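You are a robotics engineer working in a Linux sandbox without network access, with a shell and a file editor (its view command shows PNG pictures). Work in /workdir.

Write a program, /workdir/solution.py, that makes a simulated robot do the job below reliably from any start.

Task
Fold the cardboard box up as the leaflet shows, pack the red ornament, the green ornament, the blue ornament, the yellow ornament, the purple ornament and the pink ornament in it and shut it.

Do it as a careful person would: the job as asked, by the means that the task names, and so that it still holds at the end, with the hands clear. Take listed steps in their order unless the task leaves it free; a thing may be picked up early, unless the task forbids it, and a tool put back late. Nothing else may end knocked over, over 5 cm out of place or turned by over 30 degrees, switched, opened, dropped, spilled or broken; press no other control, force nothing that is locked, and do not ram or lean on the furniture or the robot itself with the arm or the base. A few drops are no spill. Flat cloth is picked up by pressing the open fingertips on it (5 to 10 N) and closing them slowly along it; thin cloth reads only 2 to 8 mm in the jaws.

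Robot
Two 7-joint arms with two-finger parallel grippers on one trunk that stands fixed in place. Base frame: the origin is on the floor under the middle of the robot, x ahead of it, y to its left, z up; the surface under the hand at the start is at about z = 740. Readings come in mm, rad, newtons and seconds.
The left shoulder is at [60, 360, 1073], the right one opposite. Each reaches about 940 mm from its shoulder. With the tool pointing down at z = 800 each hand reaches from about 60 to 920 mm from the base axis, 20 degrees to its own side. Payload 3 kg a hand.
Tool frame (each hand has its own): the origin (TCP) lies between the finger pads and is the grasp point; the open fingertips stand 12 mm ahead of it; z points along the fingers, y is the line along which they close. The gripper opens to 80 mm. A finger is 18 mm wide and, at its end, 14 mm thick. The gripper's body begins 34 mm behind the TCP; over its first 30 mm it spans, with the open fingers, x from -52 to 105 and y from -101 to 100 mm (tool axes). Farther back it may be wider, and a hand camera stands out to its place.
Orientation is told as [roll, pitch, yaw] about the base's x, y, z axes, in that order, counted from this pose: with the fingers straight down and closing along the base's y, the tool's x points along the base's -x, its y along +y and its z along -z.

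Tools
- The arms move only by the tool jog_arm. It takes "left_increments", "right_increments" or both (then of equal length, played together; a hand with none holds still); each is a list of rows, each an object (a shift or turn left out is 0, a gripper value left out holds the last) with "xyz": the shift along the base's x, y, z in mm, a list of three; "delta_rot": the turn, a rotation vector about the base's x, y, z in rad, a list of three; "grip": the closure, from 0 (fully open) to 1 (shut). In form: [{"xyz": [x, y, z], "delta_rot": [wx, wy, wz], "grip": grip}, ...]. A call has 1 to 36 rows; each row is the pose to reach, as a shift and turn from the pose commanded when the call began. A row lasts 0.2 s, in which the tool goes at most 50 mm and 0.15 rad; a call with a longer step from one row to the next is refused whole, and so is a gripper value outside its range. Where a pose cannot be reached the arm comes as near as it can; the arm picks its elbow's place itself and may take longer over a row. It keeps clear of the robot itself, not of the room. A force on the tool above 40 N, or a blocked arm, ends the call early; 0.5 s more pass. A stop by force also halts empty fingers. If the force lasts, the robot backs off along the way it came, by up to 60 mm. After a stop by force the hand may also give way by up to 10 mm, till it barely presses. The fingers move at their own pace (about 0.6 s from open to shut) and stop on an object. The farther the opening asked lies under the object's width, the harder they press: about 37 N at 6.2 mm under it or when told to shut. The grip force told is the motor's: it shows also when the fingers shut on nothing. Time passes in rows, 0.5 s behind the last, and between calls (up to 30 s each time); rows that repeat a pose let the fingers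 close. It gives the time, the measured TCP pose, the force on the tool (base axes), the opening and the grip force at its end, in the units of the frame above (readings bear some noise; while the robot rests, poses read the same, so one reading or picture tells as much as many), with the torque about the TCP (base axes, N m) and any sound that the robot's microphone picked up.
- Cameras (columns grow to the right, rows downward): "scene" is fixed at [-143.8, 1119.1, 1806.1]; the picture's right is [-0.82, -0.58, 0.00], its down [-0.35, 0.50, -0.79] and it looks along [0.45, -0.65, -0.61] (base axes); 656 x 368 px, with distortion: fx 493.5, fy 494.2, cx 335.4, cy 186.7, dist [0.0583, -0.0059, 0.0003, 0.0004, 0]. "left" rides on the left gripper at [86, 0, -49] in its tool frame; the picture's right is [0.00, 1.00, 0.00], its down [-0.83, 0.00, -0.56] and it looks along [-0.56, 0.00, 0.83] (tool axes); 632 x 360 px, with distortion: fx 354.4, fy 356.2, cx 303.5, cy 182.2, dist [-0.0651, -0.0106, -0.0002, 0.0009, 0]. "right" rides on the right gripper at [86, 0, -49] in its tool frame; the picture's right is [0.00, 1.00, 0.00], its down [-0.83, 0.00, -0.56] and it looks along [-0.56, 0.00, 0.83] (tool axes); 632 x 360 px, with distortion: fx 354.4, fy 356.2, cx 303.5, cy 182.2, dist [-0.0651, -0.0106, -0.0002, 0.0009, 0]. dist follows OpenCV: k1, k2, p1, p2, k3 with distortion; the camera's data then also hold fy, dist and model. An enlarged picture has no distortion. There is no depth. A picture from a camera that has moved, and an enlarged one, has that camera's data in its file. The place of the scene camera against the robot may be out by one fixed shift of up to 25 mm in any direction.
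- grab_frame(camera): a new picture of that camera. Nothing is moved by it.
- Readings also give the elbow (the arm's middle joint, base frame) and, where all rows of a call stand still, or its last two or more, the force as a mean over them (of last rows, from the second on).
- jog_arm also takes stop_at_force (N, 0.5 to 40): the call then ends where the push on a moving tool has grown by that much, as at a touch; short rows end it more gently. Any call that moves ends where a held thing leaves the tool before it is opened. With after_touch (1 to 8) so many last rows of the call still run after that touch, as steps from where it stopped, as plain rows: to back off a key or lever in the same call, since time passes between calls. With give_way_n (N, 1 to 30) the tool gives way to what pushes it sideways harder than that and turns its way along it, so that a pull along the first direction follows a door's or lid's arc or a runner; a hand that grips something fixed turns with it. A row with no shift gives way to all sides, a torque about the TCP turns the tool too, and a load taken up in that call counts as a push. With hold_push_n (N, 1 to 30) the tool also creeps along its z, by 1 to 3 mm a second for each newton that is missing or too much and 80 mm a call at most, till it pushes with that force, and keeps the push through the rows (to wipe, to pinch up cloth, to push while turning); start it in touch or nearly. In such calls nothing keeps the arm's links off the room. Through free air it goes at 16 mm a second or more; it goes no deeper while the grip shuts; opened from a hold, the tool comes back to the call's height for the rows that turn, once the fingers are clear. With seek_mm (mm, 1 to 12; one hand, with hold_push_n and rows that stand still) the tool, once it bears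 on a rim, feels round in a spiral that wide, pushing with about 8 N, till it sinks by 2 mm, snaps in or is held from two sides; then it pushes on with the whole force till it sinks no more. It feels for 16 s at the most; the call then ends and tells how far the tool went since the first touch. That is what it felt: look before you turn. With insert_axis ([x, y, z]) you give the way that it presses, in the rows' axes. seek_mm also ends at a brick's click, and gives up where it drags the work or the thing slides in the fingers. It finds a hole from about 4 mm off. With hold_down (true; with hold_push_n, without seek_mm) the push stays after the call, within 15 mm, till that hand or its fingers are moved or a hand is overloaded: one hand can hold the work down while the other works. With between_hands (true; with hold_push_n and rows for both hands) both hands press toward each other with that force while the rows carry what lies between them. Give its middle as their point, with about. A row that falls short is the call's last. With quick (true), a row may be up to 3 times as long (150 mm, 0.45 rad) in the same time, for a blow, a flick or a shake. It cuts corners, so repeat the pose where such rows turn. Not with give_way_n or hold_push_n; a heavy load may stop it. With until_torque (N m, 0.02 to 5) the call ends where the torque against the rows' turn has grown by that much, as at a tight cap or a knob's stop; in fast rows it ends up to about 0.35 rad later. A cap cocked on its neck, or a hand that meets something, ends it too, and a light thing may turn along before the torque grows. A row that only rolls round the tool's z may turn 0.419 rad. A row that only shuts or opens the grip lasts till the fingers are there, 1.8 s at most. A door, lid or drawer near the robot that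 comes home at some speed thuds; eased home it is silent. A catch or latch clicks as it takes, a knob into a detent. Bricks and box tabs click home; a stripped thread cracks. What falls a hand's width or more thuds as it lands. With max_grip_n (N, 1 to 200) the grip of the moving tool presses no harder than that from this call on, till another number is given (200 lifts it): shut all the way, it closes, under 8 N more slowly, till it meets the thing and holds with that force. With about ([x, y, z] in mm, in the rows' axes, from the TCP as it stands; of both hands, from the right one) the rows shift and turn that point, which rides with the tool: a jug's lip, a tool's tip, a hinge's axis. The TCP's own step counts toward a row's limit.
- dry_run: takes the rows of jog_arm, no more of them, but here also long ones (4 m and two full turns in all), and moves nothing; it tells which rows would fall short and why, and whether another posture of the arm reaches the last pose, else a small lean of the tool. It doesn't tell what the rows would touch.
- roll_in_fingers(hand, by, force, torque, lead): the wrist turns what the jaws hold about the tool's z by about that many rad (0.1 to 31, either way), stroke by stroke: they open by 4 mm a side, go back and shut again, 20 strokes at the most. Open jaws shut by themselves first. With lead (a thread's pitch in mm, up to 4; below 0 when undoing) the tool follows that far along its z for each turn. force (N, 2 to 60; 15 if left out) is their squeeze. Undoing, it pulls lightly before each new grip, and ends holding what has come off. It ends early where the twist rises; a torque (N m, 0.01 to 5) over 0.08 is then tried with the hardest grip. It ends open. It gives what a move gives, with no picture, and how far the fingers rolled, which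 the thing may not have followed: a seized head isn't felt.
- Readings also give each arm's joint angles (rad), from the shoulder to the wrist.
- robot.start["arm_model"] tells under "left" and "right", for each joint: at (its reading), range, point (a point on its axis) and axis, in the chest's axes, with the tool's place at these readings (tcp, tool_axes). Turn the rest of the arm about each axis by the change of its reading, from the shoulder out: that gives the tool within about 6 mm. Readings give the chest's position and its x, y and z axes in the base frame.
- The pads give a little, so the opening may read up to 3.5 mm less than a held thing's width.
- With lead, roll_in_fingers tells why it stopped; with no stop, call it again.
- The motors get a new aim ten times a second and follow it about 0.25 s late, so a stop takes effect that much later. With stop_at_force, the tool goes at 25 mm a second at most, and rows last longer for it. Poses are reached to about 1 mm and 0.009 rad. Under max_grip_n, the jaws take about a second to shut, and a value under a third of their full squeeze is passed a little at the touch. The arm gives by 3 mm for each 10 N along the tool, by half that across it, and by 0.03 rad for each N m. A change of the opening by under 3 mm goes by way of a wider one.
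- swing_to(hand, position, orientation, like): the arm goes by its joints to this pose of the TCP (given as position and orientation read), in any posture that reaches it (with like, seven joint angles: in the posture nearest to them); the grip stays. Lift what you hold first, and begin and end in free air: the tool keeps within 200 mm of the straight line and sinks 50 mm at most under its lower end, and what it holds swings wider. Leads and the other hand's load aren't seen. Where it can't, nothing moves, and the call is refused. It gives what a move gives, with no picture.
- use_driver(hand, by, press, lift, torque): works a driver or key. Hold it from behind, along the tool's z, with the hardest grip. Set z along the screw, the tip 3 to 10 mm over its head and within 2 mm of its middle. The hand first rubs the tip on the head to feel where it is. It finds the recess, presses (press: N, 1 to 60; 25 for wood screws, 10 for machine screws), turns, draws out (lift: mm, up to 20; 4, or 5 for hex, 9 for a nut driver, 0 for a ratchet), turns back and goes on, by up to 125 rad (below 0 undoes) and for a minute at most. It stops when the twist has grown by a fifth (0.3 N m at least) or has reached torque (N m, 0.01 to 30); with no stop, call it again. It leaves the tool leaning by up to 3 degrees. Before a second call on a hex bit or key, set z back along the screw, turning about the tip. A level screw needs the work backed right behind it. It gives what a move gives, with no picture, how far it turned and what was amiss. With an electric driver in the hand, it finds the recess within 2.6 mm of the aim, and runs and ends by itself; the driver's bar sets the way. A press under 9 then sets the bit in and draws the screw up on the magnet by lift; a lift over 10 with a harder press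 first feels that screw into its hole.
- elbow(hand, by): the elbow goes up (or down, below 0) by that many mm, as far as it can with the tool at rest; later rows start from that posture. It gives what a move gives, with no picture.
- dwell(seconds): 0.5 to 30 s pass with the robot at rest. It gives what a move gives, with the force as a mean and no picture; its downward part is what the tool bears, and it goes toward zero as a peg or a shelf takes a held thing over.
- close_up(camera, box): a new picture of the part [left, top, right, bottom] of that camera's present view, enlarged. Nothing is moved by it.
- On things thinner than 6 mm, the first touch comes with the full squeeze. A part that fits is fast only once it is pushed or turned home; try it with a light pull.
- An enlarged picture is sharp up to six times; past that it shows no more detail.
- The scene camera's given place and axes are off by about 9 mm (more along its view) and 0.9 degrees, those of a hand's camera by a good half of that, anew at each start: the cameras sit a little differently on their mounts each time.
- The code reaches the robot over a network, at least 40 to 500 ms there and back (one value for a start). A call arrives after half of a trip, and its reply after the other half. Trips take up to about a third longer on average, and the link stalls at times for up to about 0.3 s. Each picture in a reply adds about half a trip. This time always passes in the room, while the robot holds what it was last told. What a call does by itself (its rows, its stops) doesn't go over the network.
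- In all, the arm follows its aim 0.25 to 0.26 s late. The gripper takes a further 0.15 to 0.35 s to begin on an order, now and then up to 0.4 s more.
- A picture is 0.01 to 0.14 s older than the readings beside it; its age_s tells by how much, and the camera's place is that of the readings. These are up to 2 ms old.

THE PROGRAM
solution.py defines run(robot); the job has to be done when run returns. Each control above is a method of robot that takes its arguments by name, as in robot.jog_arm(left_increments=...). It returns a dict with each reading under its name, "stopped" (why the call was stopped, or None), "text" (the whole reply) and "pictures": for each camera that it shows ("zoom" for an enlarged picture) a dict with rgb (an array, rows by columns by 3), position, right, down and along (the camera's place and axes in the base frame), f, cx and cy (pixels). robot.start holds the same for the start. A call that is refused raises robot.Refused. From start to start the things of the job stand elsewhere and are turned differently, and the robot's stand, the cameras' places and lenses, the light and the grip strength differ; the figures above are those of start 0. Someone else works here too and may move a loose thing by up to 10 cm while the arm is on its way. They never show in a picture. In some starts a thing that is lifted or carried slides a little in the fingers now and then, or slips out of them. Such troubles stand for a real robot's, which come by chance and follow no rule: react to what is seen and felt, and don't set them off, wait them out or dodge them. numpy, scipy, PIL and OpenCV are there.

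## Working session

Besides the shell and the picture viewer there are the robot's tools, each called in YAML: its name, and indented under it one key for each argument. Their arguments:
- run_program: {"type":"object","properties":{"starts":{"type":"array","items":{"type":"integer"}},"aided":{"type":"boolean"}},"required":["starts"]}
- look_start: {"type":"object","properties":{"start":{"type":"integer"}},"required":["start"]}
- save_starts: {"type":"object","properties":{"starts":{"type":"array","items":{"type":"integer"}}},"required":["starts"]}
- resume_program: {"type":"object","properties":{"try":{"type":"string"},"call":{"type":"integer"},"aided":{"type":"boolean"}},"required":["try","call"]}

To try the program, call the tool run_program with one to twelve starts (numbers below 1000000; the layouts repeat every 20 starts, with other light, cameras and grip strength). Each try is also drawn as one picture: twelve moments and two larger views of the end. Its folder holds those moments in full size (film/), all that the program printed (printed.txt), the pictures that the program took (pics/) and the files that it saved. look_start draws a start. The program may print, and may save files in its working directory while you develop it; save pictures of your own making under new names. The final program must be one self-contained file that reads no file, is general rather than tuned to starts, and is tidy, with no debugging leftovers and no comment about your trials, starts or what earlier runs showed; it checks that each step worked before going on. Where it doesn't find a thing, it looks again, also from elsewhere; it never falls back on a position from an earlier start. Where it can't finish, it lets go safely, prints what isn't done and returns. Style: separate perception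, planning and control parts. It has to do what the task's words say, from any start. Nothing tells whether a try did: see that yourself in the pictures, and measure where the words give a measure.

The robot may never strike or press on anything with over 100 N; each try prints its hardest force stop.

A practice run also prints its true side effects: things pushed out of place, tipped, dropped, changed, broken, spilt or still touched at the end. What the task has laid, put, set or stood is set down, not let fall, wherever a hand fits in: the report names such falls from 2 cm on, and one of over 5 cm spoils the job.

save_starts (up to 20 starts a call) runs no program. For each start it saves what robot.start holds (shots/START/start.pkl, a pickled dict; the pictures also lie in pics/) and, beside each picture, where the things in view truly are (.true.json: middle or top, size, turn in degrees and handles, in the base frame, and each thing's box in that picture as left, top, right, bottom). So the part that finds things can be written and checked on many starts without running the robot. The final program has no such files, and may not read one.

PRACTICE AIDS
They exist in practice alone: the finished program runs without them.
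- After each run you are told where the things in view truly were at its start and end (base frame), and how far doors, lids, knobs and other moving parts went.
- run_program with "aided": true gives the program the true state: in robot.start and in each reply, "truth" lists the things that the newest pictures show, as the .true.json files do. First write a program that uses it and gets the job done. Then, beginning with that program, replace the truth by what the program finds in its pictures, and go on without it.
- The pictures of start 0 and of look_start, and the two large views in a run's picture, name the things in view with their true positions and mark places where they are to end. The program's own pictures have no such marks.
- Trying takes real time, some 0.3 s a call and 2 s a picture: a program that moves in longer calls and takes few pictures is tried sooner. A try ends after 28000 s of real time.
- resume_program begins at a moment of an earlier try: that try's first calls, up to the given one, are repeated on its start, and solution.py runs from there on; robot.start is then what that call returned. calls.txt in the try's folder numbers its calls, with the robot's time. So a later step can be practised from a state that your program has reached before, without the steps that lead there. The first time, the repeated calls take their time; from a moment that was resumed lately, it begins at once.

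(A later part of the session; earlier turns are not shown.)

```bash
cd /workdir && cat src/60_job.py
```

```text
# ======================================================================================
# Control: the job, step by step
# ======================================================================================

SIDES = tuple(hand + ' side' for hand in HANDS)
EARS = tuple('%s %s ear' % (hand, end) for hand in HANDS for end in ('front', 'back'))
WINGS = tuple(hand + ' wing' for hand in HANDS)
LID_FOLDS = ('back wall', 'lid', *WINGS, 'flap')
GRIPPED_FOLDS = (('right', 'right wing'), ('left', 'left wing'), ('left', 'flap'))     # and the hand that grips each


class Folding(Bench):
    """The steps that fold the box up.  Each checks its outcome and raises Mishap if it is to be tried again."""

    def need(self, fold, low, high=360):
        if not low <= self.box.folds[fold] <= high:
            raise Mishap('the %s stands at %.0f degrees' % (fold, self.box.folds[fold]))

    def find_blank(self):
        """Finds the blank roughly from high up.  Returns it and the view."""
        for x, y in ((215, 140), (300, 40), (300, 240)):
            self.arms.move({'left': Frame(x, y, 0).path([survey_pose((0, 0, 460), 310)])}, rest=1)
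            view = self.view('left')
            box = search_box([view], Box(Frame(500, y, 0)), 240, 44)
            box, found = fit_box([view], box, cameras=[self.cameras['left']], reaches=(14, 10, 7, 4))
            if found > WELL_FOUND:
                return box, view
        raise Mishap('the blank is not in sight')

    def survey(self):
        """Finds the blank, learns how the cameras sit and measures the free room round the blank."""
        box, *views = self.find_blank()
        for pose in (survey_pose((-110, 165, 400), 50), watch_pose()):
            self.move({hand: [pose] for hand in HANDS}, frame=Frame(*box.frame.origin[:2], 0))
            views += [self.view(hand) for hand in HANDS]
        self.box, found = fit_box(views, box, cameras=list(self.cameras.values()))
        if found < WELL_FOUND or min(fit_box([view], self.box)[1] for view in views) < FOUND:
            raise Mishap('the blank is not where it was')
        near, far = free_length(views, self.box)
        right, left = free_width(views[1:3], self.box, working_x(near, far, self.box))
        self.room = near, far, lane_middle(self.box.frame.origin[1], right, left)

    def square_up(self):
        """Slides the flat blank to where both hands have room round it."""
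        start, goal = self.box.frame, self.working_frame()
        if start.near(goal, 7, 4):
            return
        self.hover({hand: [shifted(drag_pose(), w=90)] for hand in HANDS})
        self.move({hand: descent(drag_pose()) for hand in HANDS})
        beyond = goal.moved(angle=0.3 * (goal.angle - start.angle))         # the card lags in a turn
        self.slide(dict.fromkeys(HANDS, drag_pose()), beyond, step=3)
        self.box = self.box.placed(goal)
        self.stand_by(*HANDS)
        self.look(HANDS)
        if not self.box.frame.near(goal, 7, 4):
            raise Mishap('the blank did not come along')

    def lift_sides(self):
        """Bends the sides up far enough for a fingertip to get under their edges."""
        lowest, highest = sorted(self.box.folds[side] for side in SIDES)
        if lowest >= 11:
            return
        if highest < 5:
            self.square_up()
        self.hover({hand: [shifted(side_landing(), w=90)] for hand in HANDS})
        self.move({hand: descent(side_landing()) for hand in HANDS})
        self.move({hand: side_lift_path() for hand in HANDS})
        self.stand_by(*HANDS)
        self.look(HANDS, dict.fromkeys(SIDES, 28))
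        for side in SIDES:
            self.need(side, 11)

    def crease_sides(self):
        """Folds the sides far over, with a firm but limited push, so that they spring back upright."""
        angles = {hand: self.box.folds[hand + ' side'] for hand in HANDS}
        paths = {hand: side_raise_path(angles[hand], angles[OTHER[hand]]) for hand in HANDS}
        self.hover({hand: path[:1] for hand, path in paths.items()})
        self.move(paths)
        angles, held = dict.fromkeys(HANDS, 128.0), 0
        for _ in range(14):
            for hand in HANDS:
                angles[hand] = min(angles[hand] + np.clip((32 - np.linalg.norm(self.force(hand))) / 2, -2, 8), 167)
            self.move({hand: [side_push(angles[hand])] for hand in HANDS}, step=1.5, rest=3)
            held += min(angles.values()) > 164
            if held == 3:
                break
        self.move({hand: side_leave_path() for hand in HANDS}, rest=0)
        self.stand_by(*HANDS)
        self.look(HANDS, {**dict.fromkeys(SIDES, 88), **dict.fromkeys(EARS, -20)})
        for side in SIDES:
            self.need(side, 85)

    def fold_ear(self, side, end):
        """Folds the front (end -1) or back (end 1) ear of that side in."""
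        ear = '%s %s ear' % (side, 'front' if end < 0 else 'back')
        hand, grasp, laid_out = side, 'base' if end < 0 else 'corner', list
        if ear == 'left front ear' and self.box.frame.origin[0] < LEFT_REACHES_EAR:
            hand, grasp, laid_out = 'right', 'lid', across
        self.hold(OTHER[hand], grasp)
        over, back = ear_paths(end)
        self.move({hand: laid_out(over)}, rest=22)
        self.move({hand: laid_out(back)}, rest=0)
        if end < 0:
            push, leave = side_nudge_paths()
            self.move({hand: laid_out(push)}, rest=6)
            self.move({hand: laid_out(leave)}, rest=0)
        self.stand_by(hand)
        self.look([hand], {ear: 92, side + ' side': 88})
        self.need(ear, 80)

    def lift_front(self):
        hand = 'right'
        self.hold('left', 'base')
        start = strip_pose(-157, -1, -3, outside=True)
        self.move({hand: [shifted(start, w=130), shifted(start, w=70)] + descent(start)})
        self.move({hand: [strip_pose(-147.5, -0.8, -3, outside=True)]}, step=3)
        radius = 78.5
        for low, high in ((0, 8), (8, 18), (18, 30), (30, 43), (43, 56)):
            self.move({hand: [strip_edge(a, radius) for a in np.linspace(low, high, 4)[1:]]}, rest=2)
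            radius += np.clip((self.force(hand) @ heading(180 - high) - 4.8) * 0.45, -2, 2)
        self.move({hand: strip_leave_path()}, rest=0)
        self.stand_by(hand, pose=watch_pose(-70))
        self.look([hand], {'front wall': 20})
        self.need('front wall', 10)

    def roll_front(self):
        hand = 'right'
        self.hold('left', 'base')
        raising, (bend, down) = wall_raise_path(), roll_paths()
        self.move({hand: [shifted(raising[0], w=60)] + raising})
        self.move({hand: bend})
        self.release()
        self.move({'left': [watch_pose(60, 160, 150)]}, rest=0)
        self.arms.heard = ''
        self.move({hand: down}, rest=0)
        self.move({hand: [latch_pose(-50, 13, -8, 27)]}, step=4)
        self.move({hand: [latch_pose(-62, 12, -8)]}, step=4, rest=3)
        self.move({hand: [latch_pose(pitch=-3), latch_pose()]}, rest=2)
        self.move({hand: [latch_pose()]}, rest=3, max_grip_n=6)
        self.move({hand: [latch_pose(w=7)]}, step=2, rest=3)
        self.move({hand: [latch_pose(-46, 11, 0, 40)]}, max_grip_n=200)
        self.stand_by(*HANDS)
        self.box = self.box.folded({'front wall': 90, 'wall top': 81, 'inner wall': 99})
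        self.look(HANDS)
        if self.arms.heard.count('click') < 2:
            raise Mishap('the tabs did not click home')

    def raise_back(self):
        self.hold('left', 'wall')
        tipping, lowering, up, down = back_wall_paths()
        self.move(dict(zip(HANDS, tipping)))
        self.move(dict(zip(HANDS, lowering)))
        self.move({'right': up}, rest=20)
        self.move({'right': down}, rest=0)
        self.stand_by('right', pose=lid_watch_pose())
        self.look(['right'], {'back wall': 44, 'lid': 3})
        self.need('back wall', 33)

    def bend_by_grip(self, hand, fold):
        self.hold(OTHER[hand], 'corner')
        grip, bend, leave = (flap_paths if fold == 'flap' else wing_paths)(self.box.folds['back wall'], self.box.folds['lid'])
        self.move({hand: grip}, rest=3)
        if not 1.2 < self.pose(hand).opening < 6:
            raise Mishap('the fingers missed the %s' % fold)
        self.move({hand: bend}, rest=3)
        self.move({hand: leave}, rest=0)
        self.stand_by(hand, pose=lid_watch_pose())
        self.look([hand], {fold: 52, 'back wall': 44, 'lid': 1})
        self.need(fold, 38)


class Packing(Folding):
    """The steps that put the ornaments in, with the right hand while the left one watches."""

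    def __init__(self, robot):
        super().__init__(robot)
        self.loose, self.packed = {}, {}        # the faces' middles: in the base frame; in the box frame

    def reach(self, path, **options):
        return self.move({'right': mirrored('right', path)}, **options)

    def note_ornaments(self, level=22.0):
        """Notes where the ornaments lie that the right hand sees, and returns their colours."""
        faces = find_ornaments(self.view('right'), level)
        for colour, face in faces.items():
            self.forget(colour)
            if in_box(self.box.frame.to_local(face)):
                self.packed[colour] = self.box.frame.to_local(face)
            else:
                self.loose[colour] = face
        return list(faces)

    def forget(self, colour):
        self.loose.pop(colour, None)
        self.packed.pop(colour, None)

    def faces(self):
        return {**{colour: self.box.frame.to_local(face) for colour, face in self.loose.items()}, **self.packed}

    def find(self, colour):
        for u, v in SEARCH_PLACES:
            if colour not in self.faces():
                self.stand_by('right', pose=watch_pose(u, v, 200))
                self.note_ornaments()
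        if colour not in self.faces():
            raise Mishap('the %s ornament is not in sight' % colour)

    def carrying(self):
        return abs(self.pose('right').opening - 2 * ORNAMENT_RADIUS) < 6

    def pick(self, colour):
        """Grips the ornament and returns the pose in which it did."""
        others = self.faces()
        face = others.pop(colour)
        grip = pick_pose(self.box, face, list(others.values()))
        here = mirrored('right', [self.aim('right')])[0]
        way = carry_path(here._replace(opening=grip.opening), grip)[1:2] if abs(here.position[1]) < 130 else []
        self.reach([shifted(pose, w=20) for pose in way] + [at_level(grip, CARRY_LEVEL + 6)])
        self.forget(colour)
        self.note_ornaments()
        seen = self.faces().get(colour)
        if seen is None or np.linalg.norm((seen - face)[:2]) > 15:
            raise Mishap('the %s ornament is not where it was' % colour)
        self.forget(colour)
        grip = grip._replace(position=grip.position + seen - face)
        self.reach([shifted(grip, w=w) for w in (40, 25)])
        if self.reach([grip], step=4, stop_at_force=4):
            raise Mishap('the fingers met something beside the %s ornament' % colour)
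        grip = grip._replace(opening=SHUT)
        self.reach([grip], max_grip_n=20)
        if not self.carrying():
            raise Mishap('the fingers missed the %s ornament' % colour)
        return grip

    def set_down(self, pose):
        """Lowers the ornament from above till it bears on something, and lets go there if that is low enough."""
        path = [at_level(pose, CARRY_LEVEL - 1), shifted(pose, w=14)] + descent(shifted(pose, w=-3))[2:]
        self.reach([step._replace(opening=SHUT) for step in path], step=5, stop_at_force=3)
        height = self.pose('right').position[2] - pose.position[2]
        if height > 12:
            raise Mishap('something is in the way, %.0f mm above the ornament\'s place' % height)
        here = self.aim('right')._replace(opening=PUT_OPENING)
        self.move({'right': [here]})
        self.move({'right': [shifted(here, w=12), at_level(here, CARRY_LEVEL + 6)]})

    def pack(self, colour):
        self.find(colour)
        if colour in self.packed and well_packed(self.packed[colour]):
            return
        grip = self.pick(colour)
        try:
            slot = put_pose(self.box, list(self.packed.values()))
            self.reach(carry_path(grip, slot))
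            self.box = self.check_place(HANDS)
            if not self.carrying():
                raise Mishap('the %s ornament slipped out of the fingers' % colour)
            self.set_down(slot)
        except Trouble:
            if self.carrying() and self.aim('right').opening == SHUT:
                self.reach(carry_path(mirrored('right', [self.aim('right')])[0], grip))
                self.set_down(grip)
            raise
        self.packed[colour] = slot.position - (TIP - GRIP_DEPTH) * W
        self.note_ornaments(FLOOR + ORNAMENT_HEIGHT)

    def pack_all(self):
        """Packs what isn't in the box yet and then looks in."""
        self.release()
        self.stand_by('left', pose=watch_pose(20, 180, 300))
        self.stand_by('right', pose=lid_watch_pose())
        self.look(HANDS)
        for colour in COLOURS:
            self.pack(colour)
        self.stand_by('right', pose=watch_pose(0, 30, 200))
        self.look(HANDS)
        self.packed = {}
        self.note_ornaments(FLOOR + ORNAMENT_HEIGHT)
        for colour in COLOURS:
            if colour not in self.packed or not well_packed(self.packed[colour]):
                raise Mishap('the %s ornament does not lie well in the box' % colour)


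class Job(Packing):
    """The steps that shut the box, and the order of all steps."""

    def put_wings_in(self):
        self.release()
        self.stand_by(*HANDS, pose=lid_watch_pose())
        self.look(HANDS, {fold: self.box.folds[fold] for fold in LID_FOLDS})
        for hand, fold in GRIPPED_FOLDS:
            if self.box.folds[fold] < 35:
                self.bend_by_grip(hand, fold)
                return self.put_wings_in()
        come, over = lid_raise_paths(self.box.folds['back wall'], self.box.folds['lid'])
        self.hover({hand: path[:1] for hand, path in zip(HANDS, come)})
        self.move(dict(zip(HANDS, come)))
        self.move({'left': over})
        self.move({'right': stop_to_wing_path()})
        for paths in wings_in_paths():
            self.move(dict(zip(HANDS, paths)))
        self.stand_by(*HANDS)
        self.box = self.box.placed(self.box.frame.moved(u=5))
        self.look(HANDS, dict(zip(LID_FOLDS, (90, 73, 90, 90, 54))))
        self.need('lid', 62)
        for wing in WINGS:
            self.need(wing, 82)

    def shut_lid(self):
        come, tuck = flap_tuck_paths(self.box.folds['lid'])
        self.hover({hand: path[:1] for hand, path in zip(HANDS, come)})
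        self.move(dict(zip(HANDS, come)))
        self.move({'right': tuck})
        self.move({'left': back_stop_leave_path()})
        press, leave = lid_shut_paths()
        self.move({'right': press}, rest=10)
        self.move({'right': leave}, rest=0)
        self.stand_by(*HANDS)
        self.look(HANDS, dict(zip(LID_FOLDS, (90, 90, 90, 90, 90))))
        self.need('lid', 86)
        self.need('flap', 70)

    def steps(self):
        """What each step does, the step, and the folds that may have changed if it goes wrong."""
        return [('find the blank', self.survey, None),
                ('square the blank up', self.square_up, ()),
                ('lift the sides', self.lift_sides, SIDES),
                ('fold the sides up', self.crease_sides, SIDES + EARS),
                *[('fold the %s front ear in' % hand, partial(self.fold_ear, hand, -1), (hand + ' front ear',)) for hand in HANDS],
                ('lift the front wall', self.lift_front, ('front wall',)),
                ('roll the front wall over', self.roll_front, ('front wall', 'wall top', 'inner wall')),
                *[('fold the %s back ear in' % hand, partial(self.fold_ear, hand, 1), (hand + ' back ear',)) for hand in HANDS],
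                ('raise the back wall', self.raise_back, ('back wall', 'lid')),
                *[('fold the ' + fold, partial(self.bend_by_grip, hand, fold), LID_FOLDS) for hand, fold in GRIPPED_FOLDS],
                ('pack the ornaments', self.pack_all, ()),
                ('put the wings in', self.put_wings_in, LID_FOLDS),
                ('shut the lid', self.shut_lid, LID_FOLDS)]

    def let_go(self):
        """Opens the jaws a little where they are, and draws both hands back."""
        for hand in HANDS:
            pose = self.aim(hand)._replace(opening=min(self.pose(hand).opening + 8, OPEN))
            if hand != self.holder and pose.position[2] < 220:
                with suppress(Mishap):
                    self.move({hand: [pose]}, max_grip_n=200)
                    self.move({hand: [shifted(pose, *-40 * pose.axes[:, 2])]}, rest=0)
        self.release()
        self.stand_by(*HANDS, pose=self.watching())

    def attempt(self, step, folds, tries=5):
        for tried in range(1, tries + 1):
            try:
                if tried > 1 and folds is not None:
                    self.let_go()
                    self.look(HANDS, {fold: self.box.folds[fold] for fold in folds})
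                return step()
            except Mishap as mishap:
                print('Try %d: %s.' % (tried, mishap))
        raise Trouble('it went wrong %d times' % tries)


def run(robot):
    job = Job(robot)
    steps = job.steps()
    for done, (task, step, folds) in enumerate(steps):
        try:
            job.attempt(step, folds)
        except (Trouble, robot.Refused) as trouble:
            print('Could not %s: %s.' % (task, trouble))
            print('Not done: %s.' % ', '.join(task for task, *_ in steps[done:]))
            with suppress(Trouble, robot.Refused):
                job.let_go()
            return
    print('The box is folded, packed and shut.')
```

```bash
cd /workdir && cat src/20_perception.py src/22_room.py src/24_ornaments.py
```

```text
# ======================================================================================
# Perception
# ======================================================================================

CARD_TINT = 0.4                                 # how much redder than the table the card is, as log(red / blue)
FOUND, WELL_FOUND = 0.5, 0.6                    # shares of the box's outline


def sample(image, pixels, outside=0.0):
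    """Values of an image between its pixels."""
    flat = pixels.reshape(-1, 2).astype(np.float32)
    padded = np.resize(flat, (math.ceil(max(len(flat), 1) / 1000), 1000, 2))
    values = cv2.remap(image, padded, None, cv2.INTER_LINEAR, borderValue=[outside] * 3)
    return values.reshape(-1, *image.shape[2:])[:len(flat)].reshape(*pixels.shape[:-1], *image.shape[2:])


def first_hit(eye, rays, solids):
    """For each ray the index of the nearest convex solid that it meets (-1 for none) and how far that is."""
    planes = solids.astype(np.float32)
    slope = planes[..., :3] @ rays.T.astype(np.float32)
    slope[np.abs(slope) < 1e-9] = 1e-9
    reach = (planes[..., 3] - planes[..., :3] @ eye.astype(np.float32))[..., None] / slope
    enter = np.where(slope < 0, reach, 0).max(1).clip(0)
    leave = np.where(slope > 0, reach, np.inf).min(1)
    depth = np.where(enter < leave, enter, np.inf)
    nearest = depth.min(0)
    return np.where(np.isfinite(nearest), depth.argmin(0), -1), nearest


class Camera:
    """What is learnt about a hand camera: how it sits on its mount and how it shows the table's white."""

    def __init__(self):
        self.mount, self.white = np.zeros(6), None


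class View:
    """A picture without distortion, with its camera and with the hands that hide parts of it."""

    def __init__(self, picture, camera, hands):
        self.camera, self.hands = camera, hands + (0, 0, 0, 5)
        self.place = vec(*picture['position'])
        self.axes = np.stack([unit(vec(*picture[name])) for name in ('right', 'down', 'along')], 1)
        self.focal, self.centre = vec(picture['f'], picture.get('fy', picture['f'])), vec(picture['cx'], picture['cy'])
        matrix = vec((self.focal[0], 0, self.centre[0]), (0, self.focal[1], self.centre[1]), (0, 0, 1))
        rgb = cv2.undistort(np.ascontiguousarray(picture['rgb']), matrix, vec(*picture.get('dist', [0] * 5)))
        self.size = vec(*rgb.shape[1::-1])
        self.rgb = cv2.GaussianBlur(rgb.astype(np.float32), (0, 0), 0.7)
        logs = np.log(self.rgb + 6)
        if camera.white is None:
            bright = logs[logs[..., 2] > np.percentile(logs[..., 2], 80)]
            camera.white = np.median(bright - bright.mean(1, keepdims=True), 0)
        self.logs = logs - camera.white
        self.light, self.tint = self.logs.mean(2), self.logs[..., 0] - self.logs[..., 2]
        green = 2 * self.logs[..., 1] - self.logs[..., 0] - self.logs[..., 2]
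        self.chroma = np.dstack([self.tint, green])
        self.card = np.clip(self.tint / CARD_TINT * 2 - 0.5, 0, 1) * np.clip((0.4 - np.abs(green)) / 0.16, 0, 1)
        ridges = cv2.morphologyEx(self.light, cv2.MORPH_BLACKHAT, cv2.getStructuringElement(cv2.MORPH_ELLIPSE, (9, 9)))
        self.ridges = cv2.GaussianBlur(ridges, (0, 0), 1)

    def eye(self):
        mount = self.camera.mount
        return self.place + self.axes @ mount[:3], self.axes @ Rotation.from_rotvec(np.radians(mount[3:])).as_matrix()

    def project(self, points):
        place, axes = self.eye()
        local = (points - place) @ axes
        return local[..., :2] / np.maximum(local[..., 2:], 1) * self.focal + self.centre

    def rays(self, pixels):
        flat = (pixels - self.centre) / self.focal
        return unit(np.concatenate([flat, np.ones_like(flat[..., :1])], -1)) @ self.eye()[1].T

    def at_height(self, pixels, z):
        place, rays = self.eye()[0], self.rays(pixels)
        return place + rays * (z - place[2]) / np.minimum(rays[..., 2:], -1e-3)

    def contains(self, pixels, margin=3):
        return np.all((pixels > margin) & (pixels < self.size - 1 - margin), -1)

    def meets(self, pixels, box=None):
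        """What each pixel shows and how far off: a panel's index, a higher one for a hand, or -1."""
        solids = self.hands if box is None else np.concatenate([moved_solids(PANEL_SOLIDS, *box.placements()), self.hands])
        return first_hit(self.eye()[0], self.rays(pixels), solids)


Edges = namedtuple('Edges', 'panels points pixels normals')


def projected_edges(view, box):
    """The outline points in a picture: the middle of the card's edge, how squarely the camera
    sees that edge, and the Edges at its outer rim.  A normal is a pixel long, or about a mm if that is more."""
    axes, shifts = (x[EDGE_PANEL] for x in box.placements())
    middle, along, out = (np.einsum('nij,nj->ni', axes, x) for x in (EDGE_POINT, EDGE_ALONG, EDGE_OUT))
    middle += shifts
    pixels = view.project(middle)
    normals = unit(view.project(middle + along) - pixels + 1e-9)[:, ::-1] * (1, -1)
    normals *= np.sign(np.sum(normals * (view.project(middle + out) - pixels), 1))[:, None]
    normals *= np.clip(330 / np.linalg.norm(middle - view.eye()[0], axis=1, keepdims=True), 1, 4)
    face = np.sign(np.sum(normals * (view.project(middle + axes[..., 2]) - pixels), 1))[:, None]
    rim = Edges(EDGE_PANEL, EDGE_POINT + PLY * face * W, view.project(middle + PLY * face * axes[..., 2]), normals)
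    return middle, np.sum(out * unit(view.eye()[0] - middle), 1), rim


def outer_edges(view, box):
    """The points of the box's outline against the background, with their normals in the picture."""
    edges = projected_edges(view, box)[2]
    for offset in (1.0, 4.0):
        free = view.meets(edges.pixels + offset * edges.normals, box)[0] < 0
        edges = Edges(*[x[free] for x in edges])
    return edges


def match_edges(view, edges, reach):
    """How far along its normal each outline point finds card ending against the table; nan where it doesn't."""
    steps = np.arange(-reach - 3, reach + 3.01, 0.5)
    pixels = edges.pixels[:, None] + steps[:, None] * edges.normals[:, None]
    card, blue = sample(view.card, pixels, np.nan), sample(view.rgb[..., 2], pixels, np.nan)
    rise = np.nan_to_num((blue[:, 2:] - blue[:, :-2])[:, 4:-4] / (blue[:, 10:] + 10))
    ends = np.nan_to_num(card[:, :-10] - card[:, 10:])
    steps = steps[5:-5]
    score = np.where(ends > 0.35, rise, 0) * np.exp(-0.5 * (steps / (reach + 1)) ** 2)
    best, rows = score[:, 1:-1].argmax(1) + 1, np.arange(len(score))
    before, peak, after = (rise[rows, best + k] for k in (-1, 0, 1))
    offset = steps[best] + 0.25 * np.clip((before - after) / np.minimum(before - 2 * peak + after, -1e-6), -2, 2)
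    return np.where(score[rows, best] > 0.04, offset, np.nan)


def fit_box(views, box, unsure=(), cameras=(), reaches=(12, 7, 4, 3)):
    """Fits the box's outline to the views by its place, its raised folds and the given cameras' mounts.

    The folds named as unsure may change much, the others little.  Returns the box and the share of
    its outline that was found where it should be.
    """
    folds = [name for name, panel in PANELS.items()
             if name in unsure or abs(box.folds[name]) > 5 or name == 'lid' and box.folds[panel.parent] > 5]

    def build(values):
        for k, camera in enumerate(cameras):
            camera.mount = values[3 + len(folds) + 6 * k:][:6]
        return Box(Frame(*values[:3]), {**box.folds, **dict(zip(folds, values[3:]))})

    def places(values, matches):
        state = build(values)
        return np.concatenate([np.sum(view.project(state.locate(e.panels, e.points)) * e.normals, 1)
                               / np.sum(e.normals ** 2, 1) for view, e in matches])

    start = vec(*box.frame.origin[:2], box.frame.angle, *[box.folds[name] for name in folds], *[0] * 6 * len(cameras))
    spread = vec(30, 30, 10, *[12 if name in unsure else 2 for name in folds], *[3, 3, 3, .3, .3, .3] * len(cameras))
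    values, found = start.copy(), 0.0
    values[3 + len(folds):] = np.ravel([camera.mount for camera in cameras])
    for reach in reaches:
        state = build(values)
        matches = [(view, outer_edges(view, state)) for view in views]
        matches = [(view, Edges(*[x[view.contains(e.pixels)] for x in e])) for view, e in matches]
        offsets = np.concatenate([match_edges(view, e, reach) for view, e in matches])
        good = np.isfinite(offsets)
        if good.sum() < 12:
            return box, 0.0
        now = places(values, matches)
        slopes = np.stack([(places(values + 0.01 * step, matches) - now) / 0.01 for step in np.eye(len(values))], 1)[good]
        change = np.zeros(len(values))
        for scale in np.geomspace(reach / 2, max(reach / 8, 0.5), 5):
            weighted = slopes.T / (1 + ((offsets[good] - slopes @ change) / scale) ** 2) / (3 * scale ** 2)
            change = np.linalg.solve(weighted @ slopes + np.diag(spread ** -2),
                                     weighted @ offsets[good] + (start - values) / spread ** 2)
        values = values + change
        found = np.sum(np.abs(offsets[good] - slopes @ change) < 1.5) / len(offsets)
    return build(values), found


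def search_box(views, box, span, turns):
    """The place, within the span and the turns of the given one, where the box's outline fits best."""
    shifts = np.stack(np.meshgrid(*[np.arange(-span, span + 1, 14.0)] * 2, [0]), -1).reshape(-1, 1, 3)
    angles = np.arange(-turns, turns + 1, 4.0)
    scores = np.zeros((len(angles), len(shifts)))
    for view in views:
        card = cv2.GaussianBlur(view.card, (0, 0), 3)
        edges = outer_edges(view, box)
        edges = Edges(*[x[::max(len(x) // 100, 1)] for x in edges])
        for k, angle in enumerate(angles):
            pixels = view.project(box.placed(box.frame.moved(angle=angle)).locate(edges.panels, edges.points) + shifts)
            step = sample(card, pixels - 9 * edges.normals, np.nan) - sample(card, pixels + 9 * edges.normals, np.nan)
            scores[k] += np.nansum(step, 1)
    k, shift = np.unravel_index(scores.argmax(), scores.shape)
    return box.placed(Frame(*(box.frame.origin + shifts[shift, 0])[:2], box.frame.angle + angles[k]))


def edge_evidence(view, box):
    """How well the picture bears out the edges: as card ending against the table, or as dark cut lines."""
    middle, facing, rim = projected_edges(view, box)
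    pixels = view.project(middle)
    shown = view.contains(pixels) & (view.meets(pixels, box)[1] > np.linalg.norm(middle - view.eye()[0], axis=1) - 6)
    inner, outer = (rim.pixels + side * 2 * rim.normals for side in (-1, 1))
    alone = view.meets(outer, box)[0] < 0
    dark = np.minimum(sample(view.ridges, pixels) / 0.2, 1.5) * np.clip(facing * 2, 0, 1)
    step = np.minimum(np.abs(sample(view.light, outer) - sample(view.light, inner)) / 0.5, 1)
    card = sample(view.card, inner)
    seen = np.where(alone, np.maximum(card - sample(view.card, outer), 0) * (1 + step) / 2, step / 2)
    return np.sum(shown * (alone | EDGE_IS_CUT) * (np.maximum(seen, dark) + card - 1.3))


def coverage(view, box):
    """How much more card than other things the box would cover in the picture."""
    pixels = np.mgrid[4:view.size[0] - 4:8, 4:view.size[1] - 4:8].reshape(2, -1).T
    shown = view.meets(pixels, box)[0]
    return np.sum(sample(view.card, pixels[(shown >= 0) & (shown < len(NAMES))]) - 0.5)


def search_lid(views, box):
    """The angles of the back wall and the lid, roughly, at which the box covers the most card."""
    states = [box.folded({'back wall': wall, 'lid': lid}) for wall, lid in product(range(0, 91, 9), repeat=2)]
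    return max(states, key=lambda state: sum(coverage(view, state) for view in views))


def measure_fold(views, box, name):
    """The angle at which the panel fits the views best."""
    def evidence(angle):
        state = box.folded({name: angle})
        return sum(edge_evidence(view, state) + coverage(view, state) for view in views)

    rough = max(range(-40, 131, 3) if 'ear' in name else range(-3, 116, 3), key=evidence)
    return max(rough + np.arange(-2.0, 2.1), key=evidence)


def track_box(views, box, expected, held):
    """Finds the box near where it was and measures the folds for which an angle is expected."""
    def better(*fits):
        return max(fits, key=lambda fit: fit[1])

    fit = fit_box(views, box.folded(expected))
    if fit[1] < WELL_FOUND and not held:
        fit = better(fit, fit_box(views, search_box(views, fit[0], 112, 32)))
    if 'lid' in expected:
        hinges = ('back wall', 'lid')
        fit = better(*[fit_box(views, start, hinges) for start in (fit[0], search_lid(views, fit[0]))])
    box = fit[0]
    for fold in expected:
        box = box.folded({fold: measure_fold(views, box, fold)})
    return fit_box(views, box) if expected else fit


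def taken_cells(views, box):
    """A 2 mm grid round the flat blank, and which of its cells don't show bare table or the blank."""
    xs, ys = box.frame.origin[0] + np.arange(-260, 420, 2.0), box.frame.origin[1] + np.arange(-220, 221, 2.0)
    cells = np.stack(np.broadcast_arrays(xs[:, None], ys, TABLE_Z), -1)
    blank = np.zeros(cells.shape[:2], np.uint8)
    for panel in PANELS.values():
        corners = box.frame.to_base(np.pad(panel.outline, ((0, 0), (0, 1))))
        cv2.fillConvexPoly(blank, np.int32((corners[:, 1::-1] - (ys[0], xs[0])) / 2 + 0.5), 1)
    blank, near_blank = (ndimage.maximum_filter(blank, size) > 0 for size in (5, 15))
    seen, taken = np.zeros_like(blank), np.zeros_like(blank)
    for view in views:
        pixels = view.project(cells)
        shown = view.contains(pixels, 8) & ~blank
        shown[shown] = view.meets(pixels[shown])[0] < 0
        tint, light = sample(cv2.GaussianBlur(view.tint, (0, 0), 1), pixels), sample(view.light, pixels)
        table = shown & near_blank
        taken |= shown & ((np.abs(tint - np.median(tint[table])) > 0.05) | (light < np.median(light[table]) - 1)
                          | (ndimage.grey_closing(light, 5) - light > 0.15))
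        seen |= shown
    return xs, ys, ~blank & (~seen | ndimage.binary_opening(taken, np.ones((2, 2))))


def free_span(places, taken, inside):
    return places[taken & (places < inside)].max(initial=places[0]), places[taken & (places > inside)].min(initial=places[-1])


def free_length(views, box):
    """The x of the table's near edge and of whatever stands beyond the blank."""
    xs, ys, taken = taken_cells(views, box)
    rows = ndimage.maximum_filter1d(taken[:, np.abs(ys - box.frame.origin[1]) < 130], 3, axis=0).mean(1) > 0.2
    return free_span(xs, rows, box.frame.origin[0])


def free_width(views, box, x):
    """The y of the things to the right and to the left of the blank, around that x."""
    xs, ys, taken = taken_cells(views, box)
    return free_span(ys, taken[np.abs(xs - x) < 60].mean(0) > 0.15, box.frame.origin[1])


# ---- The ornaments: wooden discs with a coloured face inside a pale rim

COLOURS = {'red': (0.85, -0.6), 'green': (0.03, 0.62), 'blue': (-0.5, -0.1), 'yellow': (1.0, 0.6),
           'purple': (-0.1, -0.56), 'pink': (0.3, -0.38)}
PLAIN = ((0, 0), (0.25, 0.06), (0.45, 0.08), (0.7, 0.12), (1.0, 0.14))      # white, pale wood and card
FACE_RADIUS = 18.0


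def fit_face(view, colour, centre):
    """Fits a level circle to the face's outline.  Returns its centre and the share of the outline that fits.

    Only from near by does the circle's size tell its height.
    """
    ring = vec(*[(cos(a), sin(a), 0) for a in range(0, 360, 6)])
    contrast = vec(*COLOURS[colour]) - PLAIN[1]
    strength = ((view.chroma - PLAIN[1]) @ contrast / (contrast @ contrast)).astype(np.float32)
    height, found = centre[2], 0.0
    slack = 12 if np.linalg.norm(centre - view.place) < 190 else 0.01
    for reach in (7, 3):
        radii = FACE_RADIUS + np.arange(-reach, reach, 0.25)
        pixels = view.project(centre + radii[:, None] * ring[:, None])
        values = np.clip(sample(strength, pixels, np.nan), 0, 1)
        fall = np.nan_to_num(values[:, :-6] - values[:, 6:]) * np.linspace(1, 1.3, len(radii) - 6)
        edge = pixels[np.arange(len(ring)), fall.argmax(1) + 3][fall.max(1) > 0.35]
        if len(edge) < 12:
            return centre, 0.0

        def misses(c):
            return np.append(np.linalg.norm(view.at_height(edge, c[2]) - c, axis=1) - FACE_RADIUS, (c[2] - height) / slack)

        fit = least_squares(misses, centre, loss='cauchy', f_scale=0.4)
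        centre, found = fit.x, np.sum(np.abs(fit.fun[:-1]) < 1.2) / len(ring)
    return centre, found


def round_patches(view, mask, z):
    """The middles of the mask's patches that would be as big as an ornament's face at that height."""
    closed = cv2.morphologyEx(mask, cv2.MORPH_CLOSE, np.ones((3, 3)))
    for contour in cv2.findContours(closed, cv2.RETR_EXTERNAL, cv2.CHAIN_APPROX_SIMPLE)[0]:
        hull = cv2.convexHull(contour)[:, 0]
        outline = view.at_height(hull.astype(float), z)[:, :2].astype(np.float32)
        middle, radius = cv2.minEnclosingCircle(outline)
        if len(hull) > 4 and 14 < radius < 26 and cv2.contourArea(outline) > 550:
            if mask[cv2.fillConvexPoly(np.zeros_like(mask), hull, 1) > 0].mean() > 0.45:
                yield vec(*middle, z)


def find_ornaments(view, level):
    """The middle of each coloured face in the view; they are expected about that high above the table."""
    shades = vec(*COLOURS.values(), *PLAIN).astype(np.float32)
    nearest = np.sum((view.chroma[..., None, :] - shades) ** 2, -1).argmin(-1)
    faces = {}
    for index, colour in enumerate(COLOURS):
        mask = ((nearest == index) & (view.light > 3.1)).astype(np.uint8)
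        fits = [fit_face(view, colour, middle) for middle in round_patches(view, mask, TABLE_Z + level)]
        face, found = max(fits, key=lambda fit: fit[1], default=(None, 0))
        if found > 0.45:
            faces[colour] = face
    return faces
```

```bash
cd /workdir && cat dev/h.py dev/t.py dev/d3.py; echo ------; cat dev/chk.py; echo -----; ls dev runs | head -150
```

```text
# ---------------- dev harness ----------------
import pickle, time
np.set_printoptions(precision=1, suppress=True, linewidth=200)
class Spy:
    """wraps the robot, logs every call"""
    def __init__(s, robot):
        s.r = robot; s.Refused = robot.Refused; s.start = robot.start; s.log = []; s.truth = {}; s.n = 0; s.tag = ''; s.lines = []; s.states = []
        s.keep('start', {}, robot.start)
    def keep(s, name, kw, r):
        for t in r.get('truth') or []: s.truth[t['name']] = dict(t, n=s.n)
        d = {k: v for k, v in r.items() if k not in ('pictures', 'arm_model')}
        d['pictures'] = {c: dict(p, rgb=cv2.imencode('.png', p['rgb'])[1]) for c, p in (r.get('pictures') or {}).items()}
        s.log.append((s.n, s.tag, name, kw, d))
        if name != 'start':
            txt = [l for l in r['text'].split('\n') if l and not l.startswith(('left_', 'right_', 'chest', 'clock', 'left joints', 'right joints', 'stops so far'))]
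            txt = ' | '.join(txt)
            if txt and name not in ('grab_frame', 'close_up') and 'as much as was asked' not in txt: s.out('  # %d %s' % (s.n, txt[:260]))
    def __getattr__(s, name):
        def call(**kw):
            s.n += 1
            try: r = getattr(s.r, name)(**kw)
            except s.Refused as e:
                print('  # REFUSED', s.n, name, e); s.n -= 1; raise
            s.keep(name, kw, r); return r
        return call
    def out(s, t): s.lines.append(t)
    def state(s, J):
        fr = lambda f: (*f.origin[:2], f.angle)
        s.states.append((s.n, dict(frame=fr(J.box.frame), folds=dict(J.box.folds), holder=J.holder, grasp=J.grasp, loose=dict(J.loose), packed=dict(J.packed),
             room=J.room, cams={h: (c.mount.copy(), c.white) for h, c in J.cameras.items()})))
    def save(s):
        pickle.dump(s.log, open('log.pkl', 'wb')); pickle.dump(s.states, open('states.pkl', 'wb')); open('dev.txt', 'w').write('\n'.join(s.lines) + '\n')
    def box(s):
        t = s.truth['cardboard box']; return Frame(t['centre'][0], t['centre'][1], t['yaw'] + 90)
    def angles(s):
        return ' '.join(''.join(w[0] for w in k.split()[2:]) + (':' if t['n'] >= s.n - 1 else '?') + '%.0f' % t['now'] for k, t in sorted(s.truth.items()) if 'now' in t and abs(t['now']) > 0.6)
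def run(robot):
    global print
    spy = Spy(robot); import builtins
    def print(*a): builtins.print(spy.n, spy.tag, *a); spy.out('!! ' + ' '.join(map(str, a)))
    try: main(spy)
    except Trouble as e: print('TROUBLE', e)
    finally: spy.save()


# ---- dev: the real program, with the truth printed beside its estimates
def tname(n): return 'cardboard box ' + n.replace(' wing', ' lid wing').replace('flap', 'lid flap')
def short(n): return ''.join(w[0] for w in n.split())
_fit = fit_box
def fit_box(*a, **k):
    r = _fit(*a, **k); fit_box.found = r[1]; fit_box.box = r[0]; return r
class DevJob(Job):
    def __init__(s, robot):
        super().__init__(robot); s.spy = robot
    def say(s, what):
        T = s.spy.truth; e = ''
        if 'cardboard box' in T:
            B = s.spy.box(); f = fit_box.box.frame; e = 'err %s %.1f' % (B.to_local(f.origin)[:2], f.angle - B.angle)
        s.spy.out('%3d %4.0fs %s found %.2f %s' % (s.spy.n, s.arms.reading['clock'], what, fit_box.found, e))
    def look(s, hands, expected=None):
        try: super().look(hands, expected)
        finally:
            T = s.spy.truth; s.spy.state(s)
            s.say('look %s ' % ''.join(h[0] for h in hands) + ' '.join('%s %.0f/%s' % (short(n), s.box.folds[n], '%.0f' % T[tname(n)]['now'] + '?' * (T[tname(n)]['n'] <= s.spy.n - len(hands)) if tname(n) in T else '-') for n in expected or ()))
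    def check_place(s, hands):
        try: return super().check_place(hands)
        finally: s.spy.state(s); s.say('check')
    def note_ornaments(s, *a):
        r = super().note_ornaments(*a); T = s.spy.truth; F = s.faces(); out = []
        for c in r:
            t = T.get(c + ' ornament'); p = s.box.frame.to_base(F[c])
            out.append('%s %s' % (c[:3], p - t['centre'] - vec(0, 0, 8) if t else F[c]))
        s.spy.out('%3d orn ' % s.spy.n + ' '.join(out) + (' | ' + ' '.join(str(np.round(p[:2]).astype(int)) for p in s.packed.values()) if len(r) == 6 else '')); return r
    def attempt(s, step, folds, **k):
        f = getattr(step, 'func', step); s.spy.tag = ' '.join([f.__name__] + [str(x) for x in getattr(step, 'args', ())]); s.spy.out('== ' + s.spy.tag)
        return super().attempt(step, folds, **k)
def go(J, first=0, last=99):
    for task, step, folds in J.steps()[first:last]: J.attempt(step, folds)
    print('ALL DONE %.0f s' % J.arms.reading['clock'])
def resumed(robot, run, call):
    """job state as it was at that call of that run"""
    J = DevJob(robot); S = [s for n, s in pickle.load(open('/workdir/runs/%s/states.pkl' % run, 'rb')) if n <= call][-1]
    J.box = Box(Frame(*S['frame']), S['folds']); J.holder, J.grasp, J.loose, J.packed = S['holder'], S.get('grasp'), S['loose'], S['packed']
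    J.room = S['room'] if 'room' in S else (S['ff'][0] - 170, S['ff'][0] + 277, S['ff'][1])
    for h in HANDS: J.cameras[h].mount, J.cameras[h].white = S['cams'][h]
    return J
def main(robot):
    go(DevJob(robot))
------
"""offline check of fold estimates against the truth"""
exec(open('/workdir/dev/off.py').read())
def tname(n): return 'cardboard box ' + n.replace(' wing', ' lid wing').replace('flap', 'lid flap')
def states(L):
    S={}; T={}
    for n,tag,name,kw,d in L:
        for t in d.get('truth') or []: T[t['name']]=t
        if 'cardboard box' in T:
            t=T['cardboard box']; S[n]=Box(Frame(*t['centre'][:2],t['yaw']+90),{k:T[tname(k)]['now'] for k in NAMES if tname(k) in T})
    return S
def prepare(run):
    L=load(run); cams={h:Camera() for h in HANDS}; Vs=views_of(L,cams); S=states(L)
    fit_box(Vs[:5],S[Vs[4].n],cameras=list(cams.values()))
    return L,{v.n:v for v in Vs},S
def prepare2(run):
    """views by call, true states, and the program's own states"""
    L=load(run); ST=pickle.load(open(glob.glob(f'/workdir/runs/{run}*/states.pkl')[0],'rb')); cams={h:Camera() for h in HANDS}
    for h in HANDS: cams[h].mount,cams[h].white=ST[-1][1]['cams'][h]
    return L,{v.n:v for v in views_of(L,cams)},states(L),{n:Box(Frame(*s['frame']),s['folds']) for n,s in ST}
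def wire(v,box,z=1):
    im=cv2.resize(np.clip(v.rgb*1.2,0,255).astype(np.uint8),None,fx=z,fy=z,interpolation=cv2.INTER_CUBIC)
    m,f,rim=projected_edges(v,box); px=v.project(m); ok=v.contains(px)&(v.meets(px,box)[1]>np.linalg.norm(m-v.eye()[0],axis=1)-6)
    for p in px[ok]: cv2.circle(im,tuple(((p+.5)*z*16-8).astype(int)),12,(0,255,255),-1,cv2.LINE_AA,4)
    return im
def dump(run,a,b,hands='lr'):
    L=load(run); S=states(L)
    for n,tag,name,kw,d in L[a:b+1]:
        if name=='grab_frame': continue
        F=S[n].frame; o=''
        for h in HANDS:
            if h[0] in hands:
                p=rpose(d,h); o+=' | %s %s o%.1f F%s'%(h[0],np.round(F.to_local(p.position+TIP*p.axes[:,2]),1),p.opening,np.round(vec(*d[h+'_wrist_force'])@F.axes).astype(int))
        T=' '.join(''.join(w[0] for w in t['name'].split()[2:])+'%.0f'%t['now'] for t in d.get('truth') or [] if 'now' in t and abs(t['now'])>.6)
        print(n,name[:3],''.join(k[0]+str(len(v)) for k,v in kw.items() if 'incr' in k),o,T,(d.get('stopped') or '')[:50])
-----
051: body hit flap tip (must be <44 above fingertip). finger outer face probably tapers 14 -> 26 over 39 mm (packing pushed the walls)
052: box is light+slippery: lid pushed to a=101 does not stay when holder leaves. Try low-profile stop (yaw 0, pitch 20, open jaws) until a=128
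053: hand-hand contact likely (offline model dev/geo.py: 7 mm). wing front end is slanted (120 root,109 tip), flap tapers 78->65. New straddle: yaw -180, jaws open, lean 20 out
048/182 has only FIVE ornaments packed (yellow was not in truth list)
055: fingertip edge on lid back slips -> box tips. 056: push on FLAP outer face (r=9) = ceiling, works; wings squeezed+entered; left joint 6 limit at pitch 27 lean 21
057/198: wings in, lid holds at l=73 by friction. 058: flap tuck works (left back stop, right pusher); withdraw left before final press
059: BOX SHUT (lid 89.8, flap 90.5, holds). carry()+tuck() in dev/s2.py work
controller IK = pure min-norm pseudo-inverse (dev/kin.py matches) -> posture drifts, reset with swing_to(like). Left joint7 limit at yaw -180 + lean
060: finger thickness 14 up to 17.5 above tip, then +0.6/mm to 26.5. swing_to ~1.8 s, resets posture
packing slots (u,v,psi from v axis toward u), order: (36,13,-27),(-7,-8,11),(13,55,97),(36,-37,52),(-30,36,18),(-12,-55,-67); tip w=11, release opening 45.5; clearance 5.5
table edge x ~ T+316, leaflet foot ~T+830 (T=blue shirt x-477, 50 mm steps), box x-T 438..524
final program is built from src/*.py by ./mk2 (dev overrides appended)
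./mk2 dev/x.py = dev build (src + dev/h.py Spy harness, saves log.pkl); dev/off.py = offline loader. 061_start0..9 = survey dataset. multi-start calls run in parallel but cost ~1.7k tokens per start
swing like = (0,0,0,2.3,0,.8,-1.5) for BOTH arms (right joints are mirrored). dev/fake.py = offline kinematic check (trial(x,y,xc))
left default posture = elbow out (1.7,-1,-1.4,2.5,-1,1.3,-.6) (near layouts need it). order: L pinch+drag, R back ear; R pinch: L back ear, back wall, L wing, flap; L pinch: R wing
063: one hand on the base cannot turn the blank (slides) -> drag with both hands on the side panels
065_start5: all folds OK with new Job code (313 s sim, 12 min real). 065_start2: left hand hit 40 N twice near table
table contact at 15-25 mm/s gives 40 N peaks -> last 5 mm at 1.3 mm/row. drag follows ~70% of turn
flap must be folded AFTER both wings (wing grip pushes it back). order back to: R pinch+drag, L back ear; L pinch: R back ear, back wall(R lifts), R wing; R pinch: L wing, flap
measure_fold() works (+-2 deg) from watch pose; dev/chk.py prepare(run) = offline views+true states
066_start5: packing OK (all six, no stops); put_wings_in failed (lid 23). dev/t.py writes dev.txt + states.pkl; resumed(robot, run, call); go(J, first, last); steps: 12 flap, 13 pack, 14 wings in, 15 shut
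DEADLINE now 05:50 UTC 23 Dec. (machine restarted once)
067 (starts 0-4,6-8, full job, aided logging): false "box is not where it was" alarms (check_place), 40 N stops in lift_sides/crease; start 7 reached closing
only 2 cpus / 3 GB: never use multiprocessing Pool offline (hangs); always use timeout
068/069: left arm "meets the robot's body" when tool axis at wrist height is <318 mm from its shoulder (elbow out, j4>2.82; controller then self-moves to elbow up), <295 impossible -> near layouts (x~400): right hand must do left front ear and the tipping
12:45 applied fixes A-F (grasps base/lid/corner/wall, R hand folds left front ear if x<480, force-limited crease); dev/geo2.py report(trial(near,far,y,xo),far) = clearances. step idx now: 0 survey,1 square,2 lift,3 crease,4-5 front ears,6 lift front,7 roll,8-9 back ears,10 back wall,11-12 wings,13 flap,14 pack,15 wings in,16 shut
dev:
chk.py
d1.py
d2.py
d3.py
d4.py
d5.py
e1.py
e10.py
e11.py
e12.py
e13.py
e14.py
e15.py
e16.py
e17.py
e18.py
e19.py
e2.py
e20.py
e21.py
e3.py
e4.py
e5.py
e6.py
e7.py
e8.py
e9.py
ev1.py
fake.py
geo.py
geo2.py
h.py
kin.py
lib.py
off.py
p1.py
s2.py
slots.py
st.py
t.py
tab.npy

runs:
002_start2
003_start2
004_start0
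005_start0
006_start0
007_start0
008_start0
009_start0
010_start0
011_start0
012_start0
013_start0
014_start0
015_start0
016_start0
017_start0
018_start0
019_start0
020_start0
021_start0
022_start0
023_start0
024_start0
025_start0
026_start0
027_start0
028_start0
029_start0
030_start0
031_start0
032_start0
033_start0
034_start0
035_start0
036_start0
037_start0
038_start0
039_start0
040_start0
041_start0
042_start0
043_start0
044_start0
045_start0
046_start0
047_start0
048_start0
049_start0
050_start0
051_start0
052_start0
053_start0
054_start0
055_start0
056_start0
057_start0
058_start0
059_start0
060_start0
061_start0
061_start1
061_start2
061_start3
061_start4
061_start5
061_start6
061_start7
061_start8
061_start9
062_start9
063_start1
063_start2
063_start5
064_start2
064_start5
065_start2
065_start5
066_start5
067_start0
067_start1
067_start2
067_start3
067_start4
067_start6
067_start7
067_start8
068_start2
069_start2
070_start0
070_start2
070_start3
070_start4
070_start7
070_start9
```

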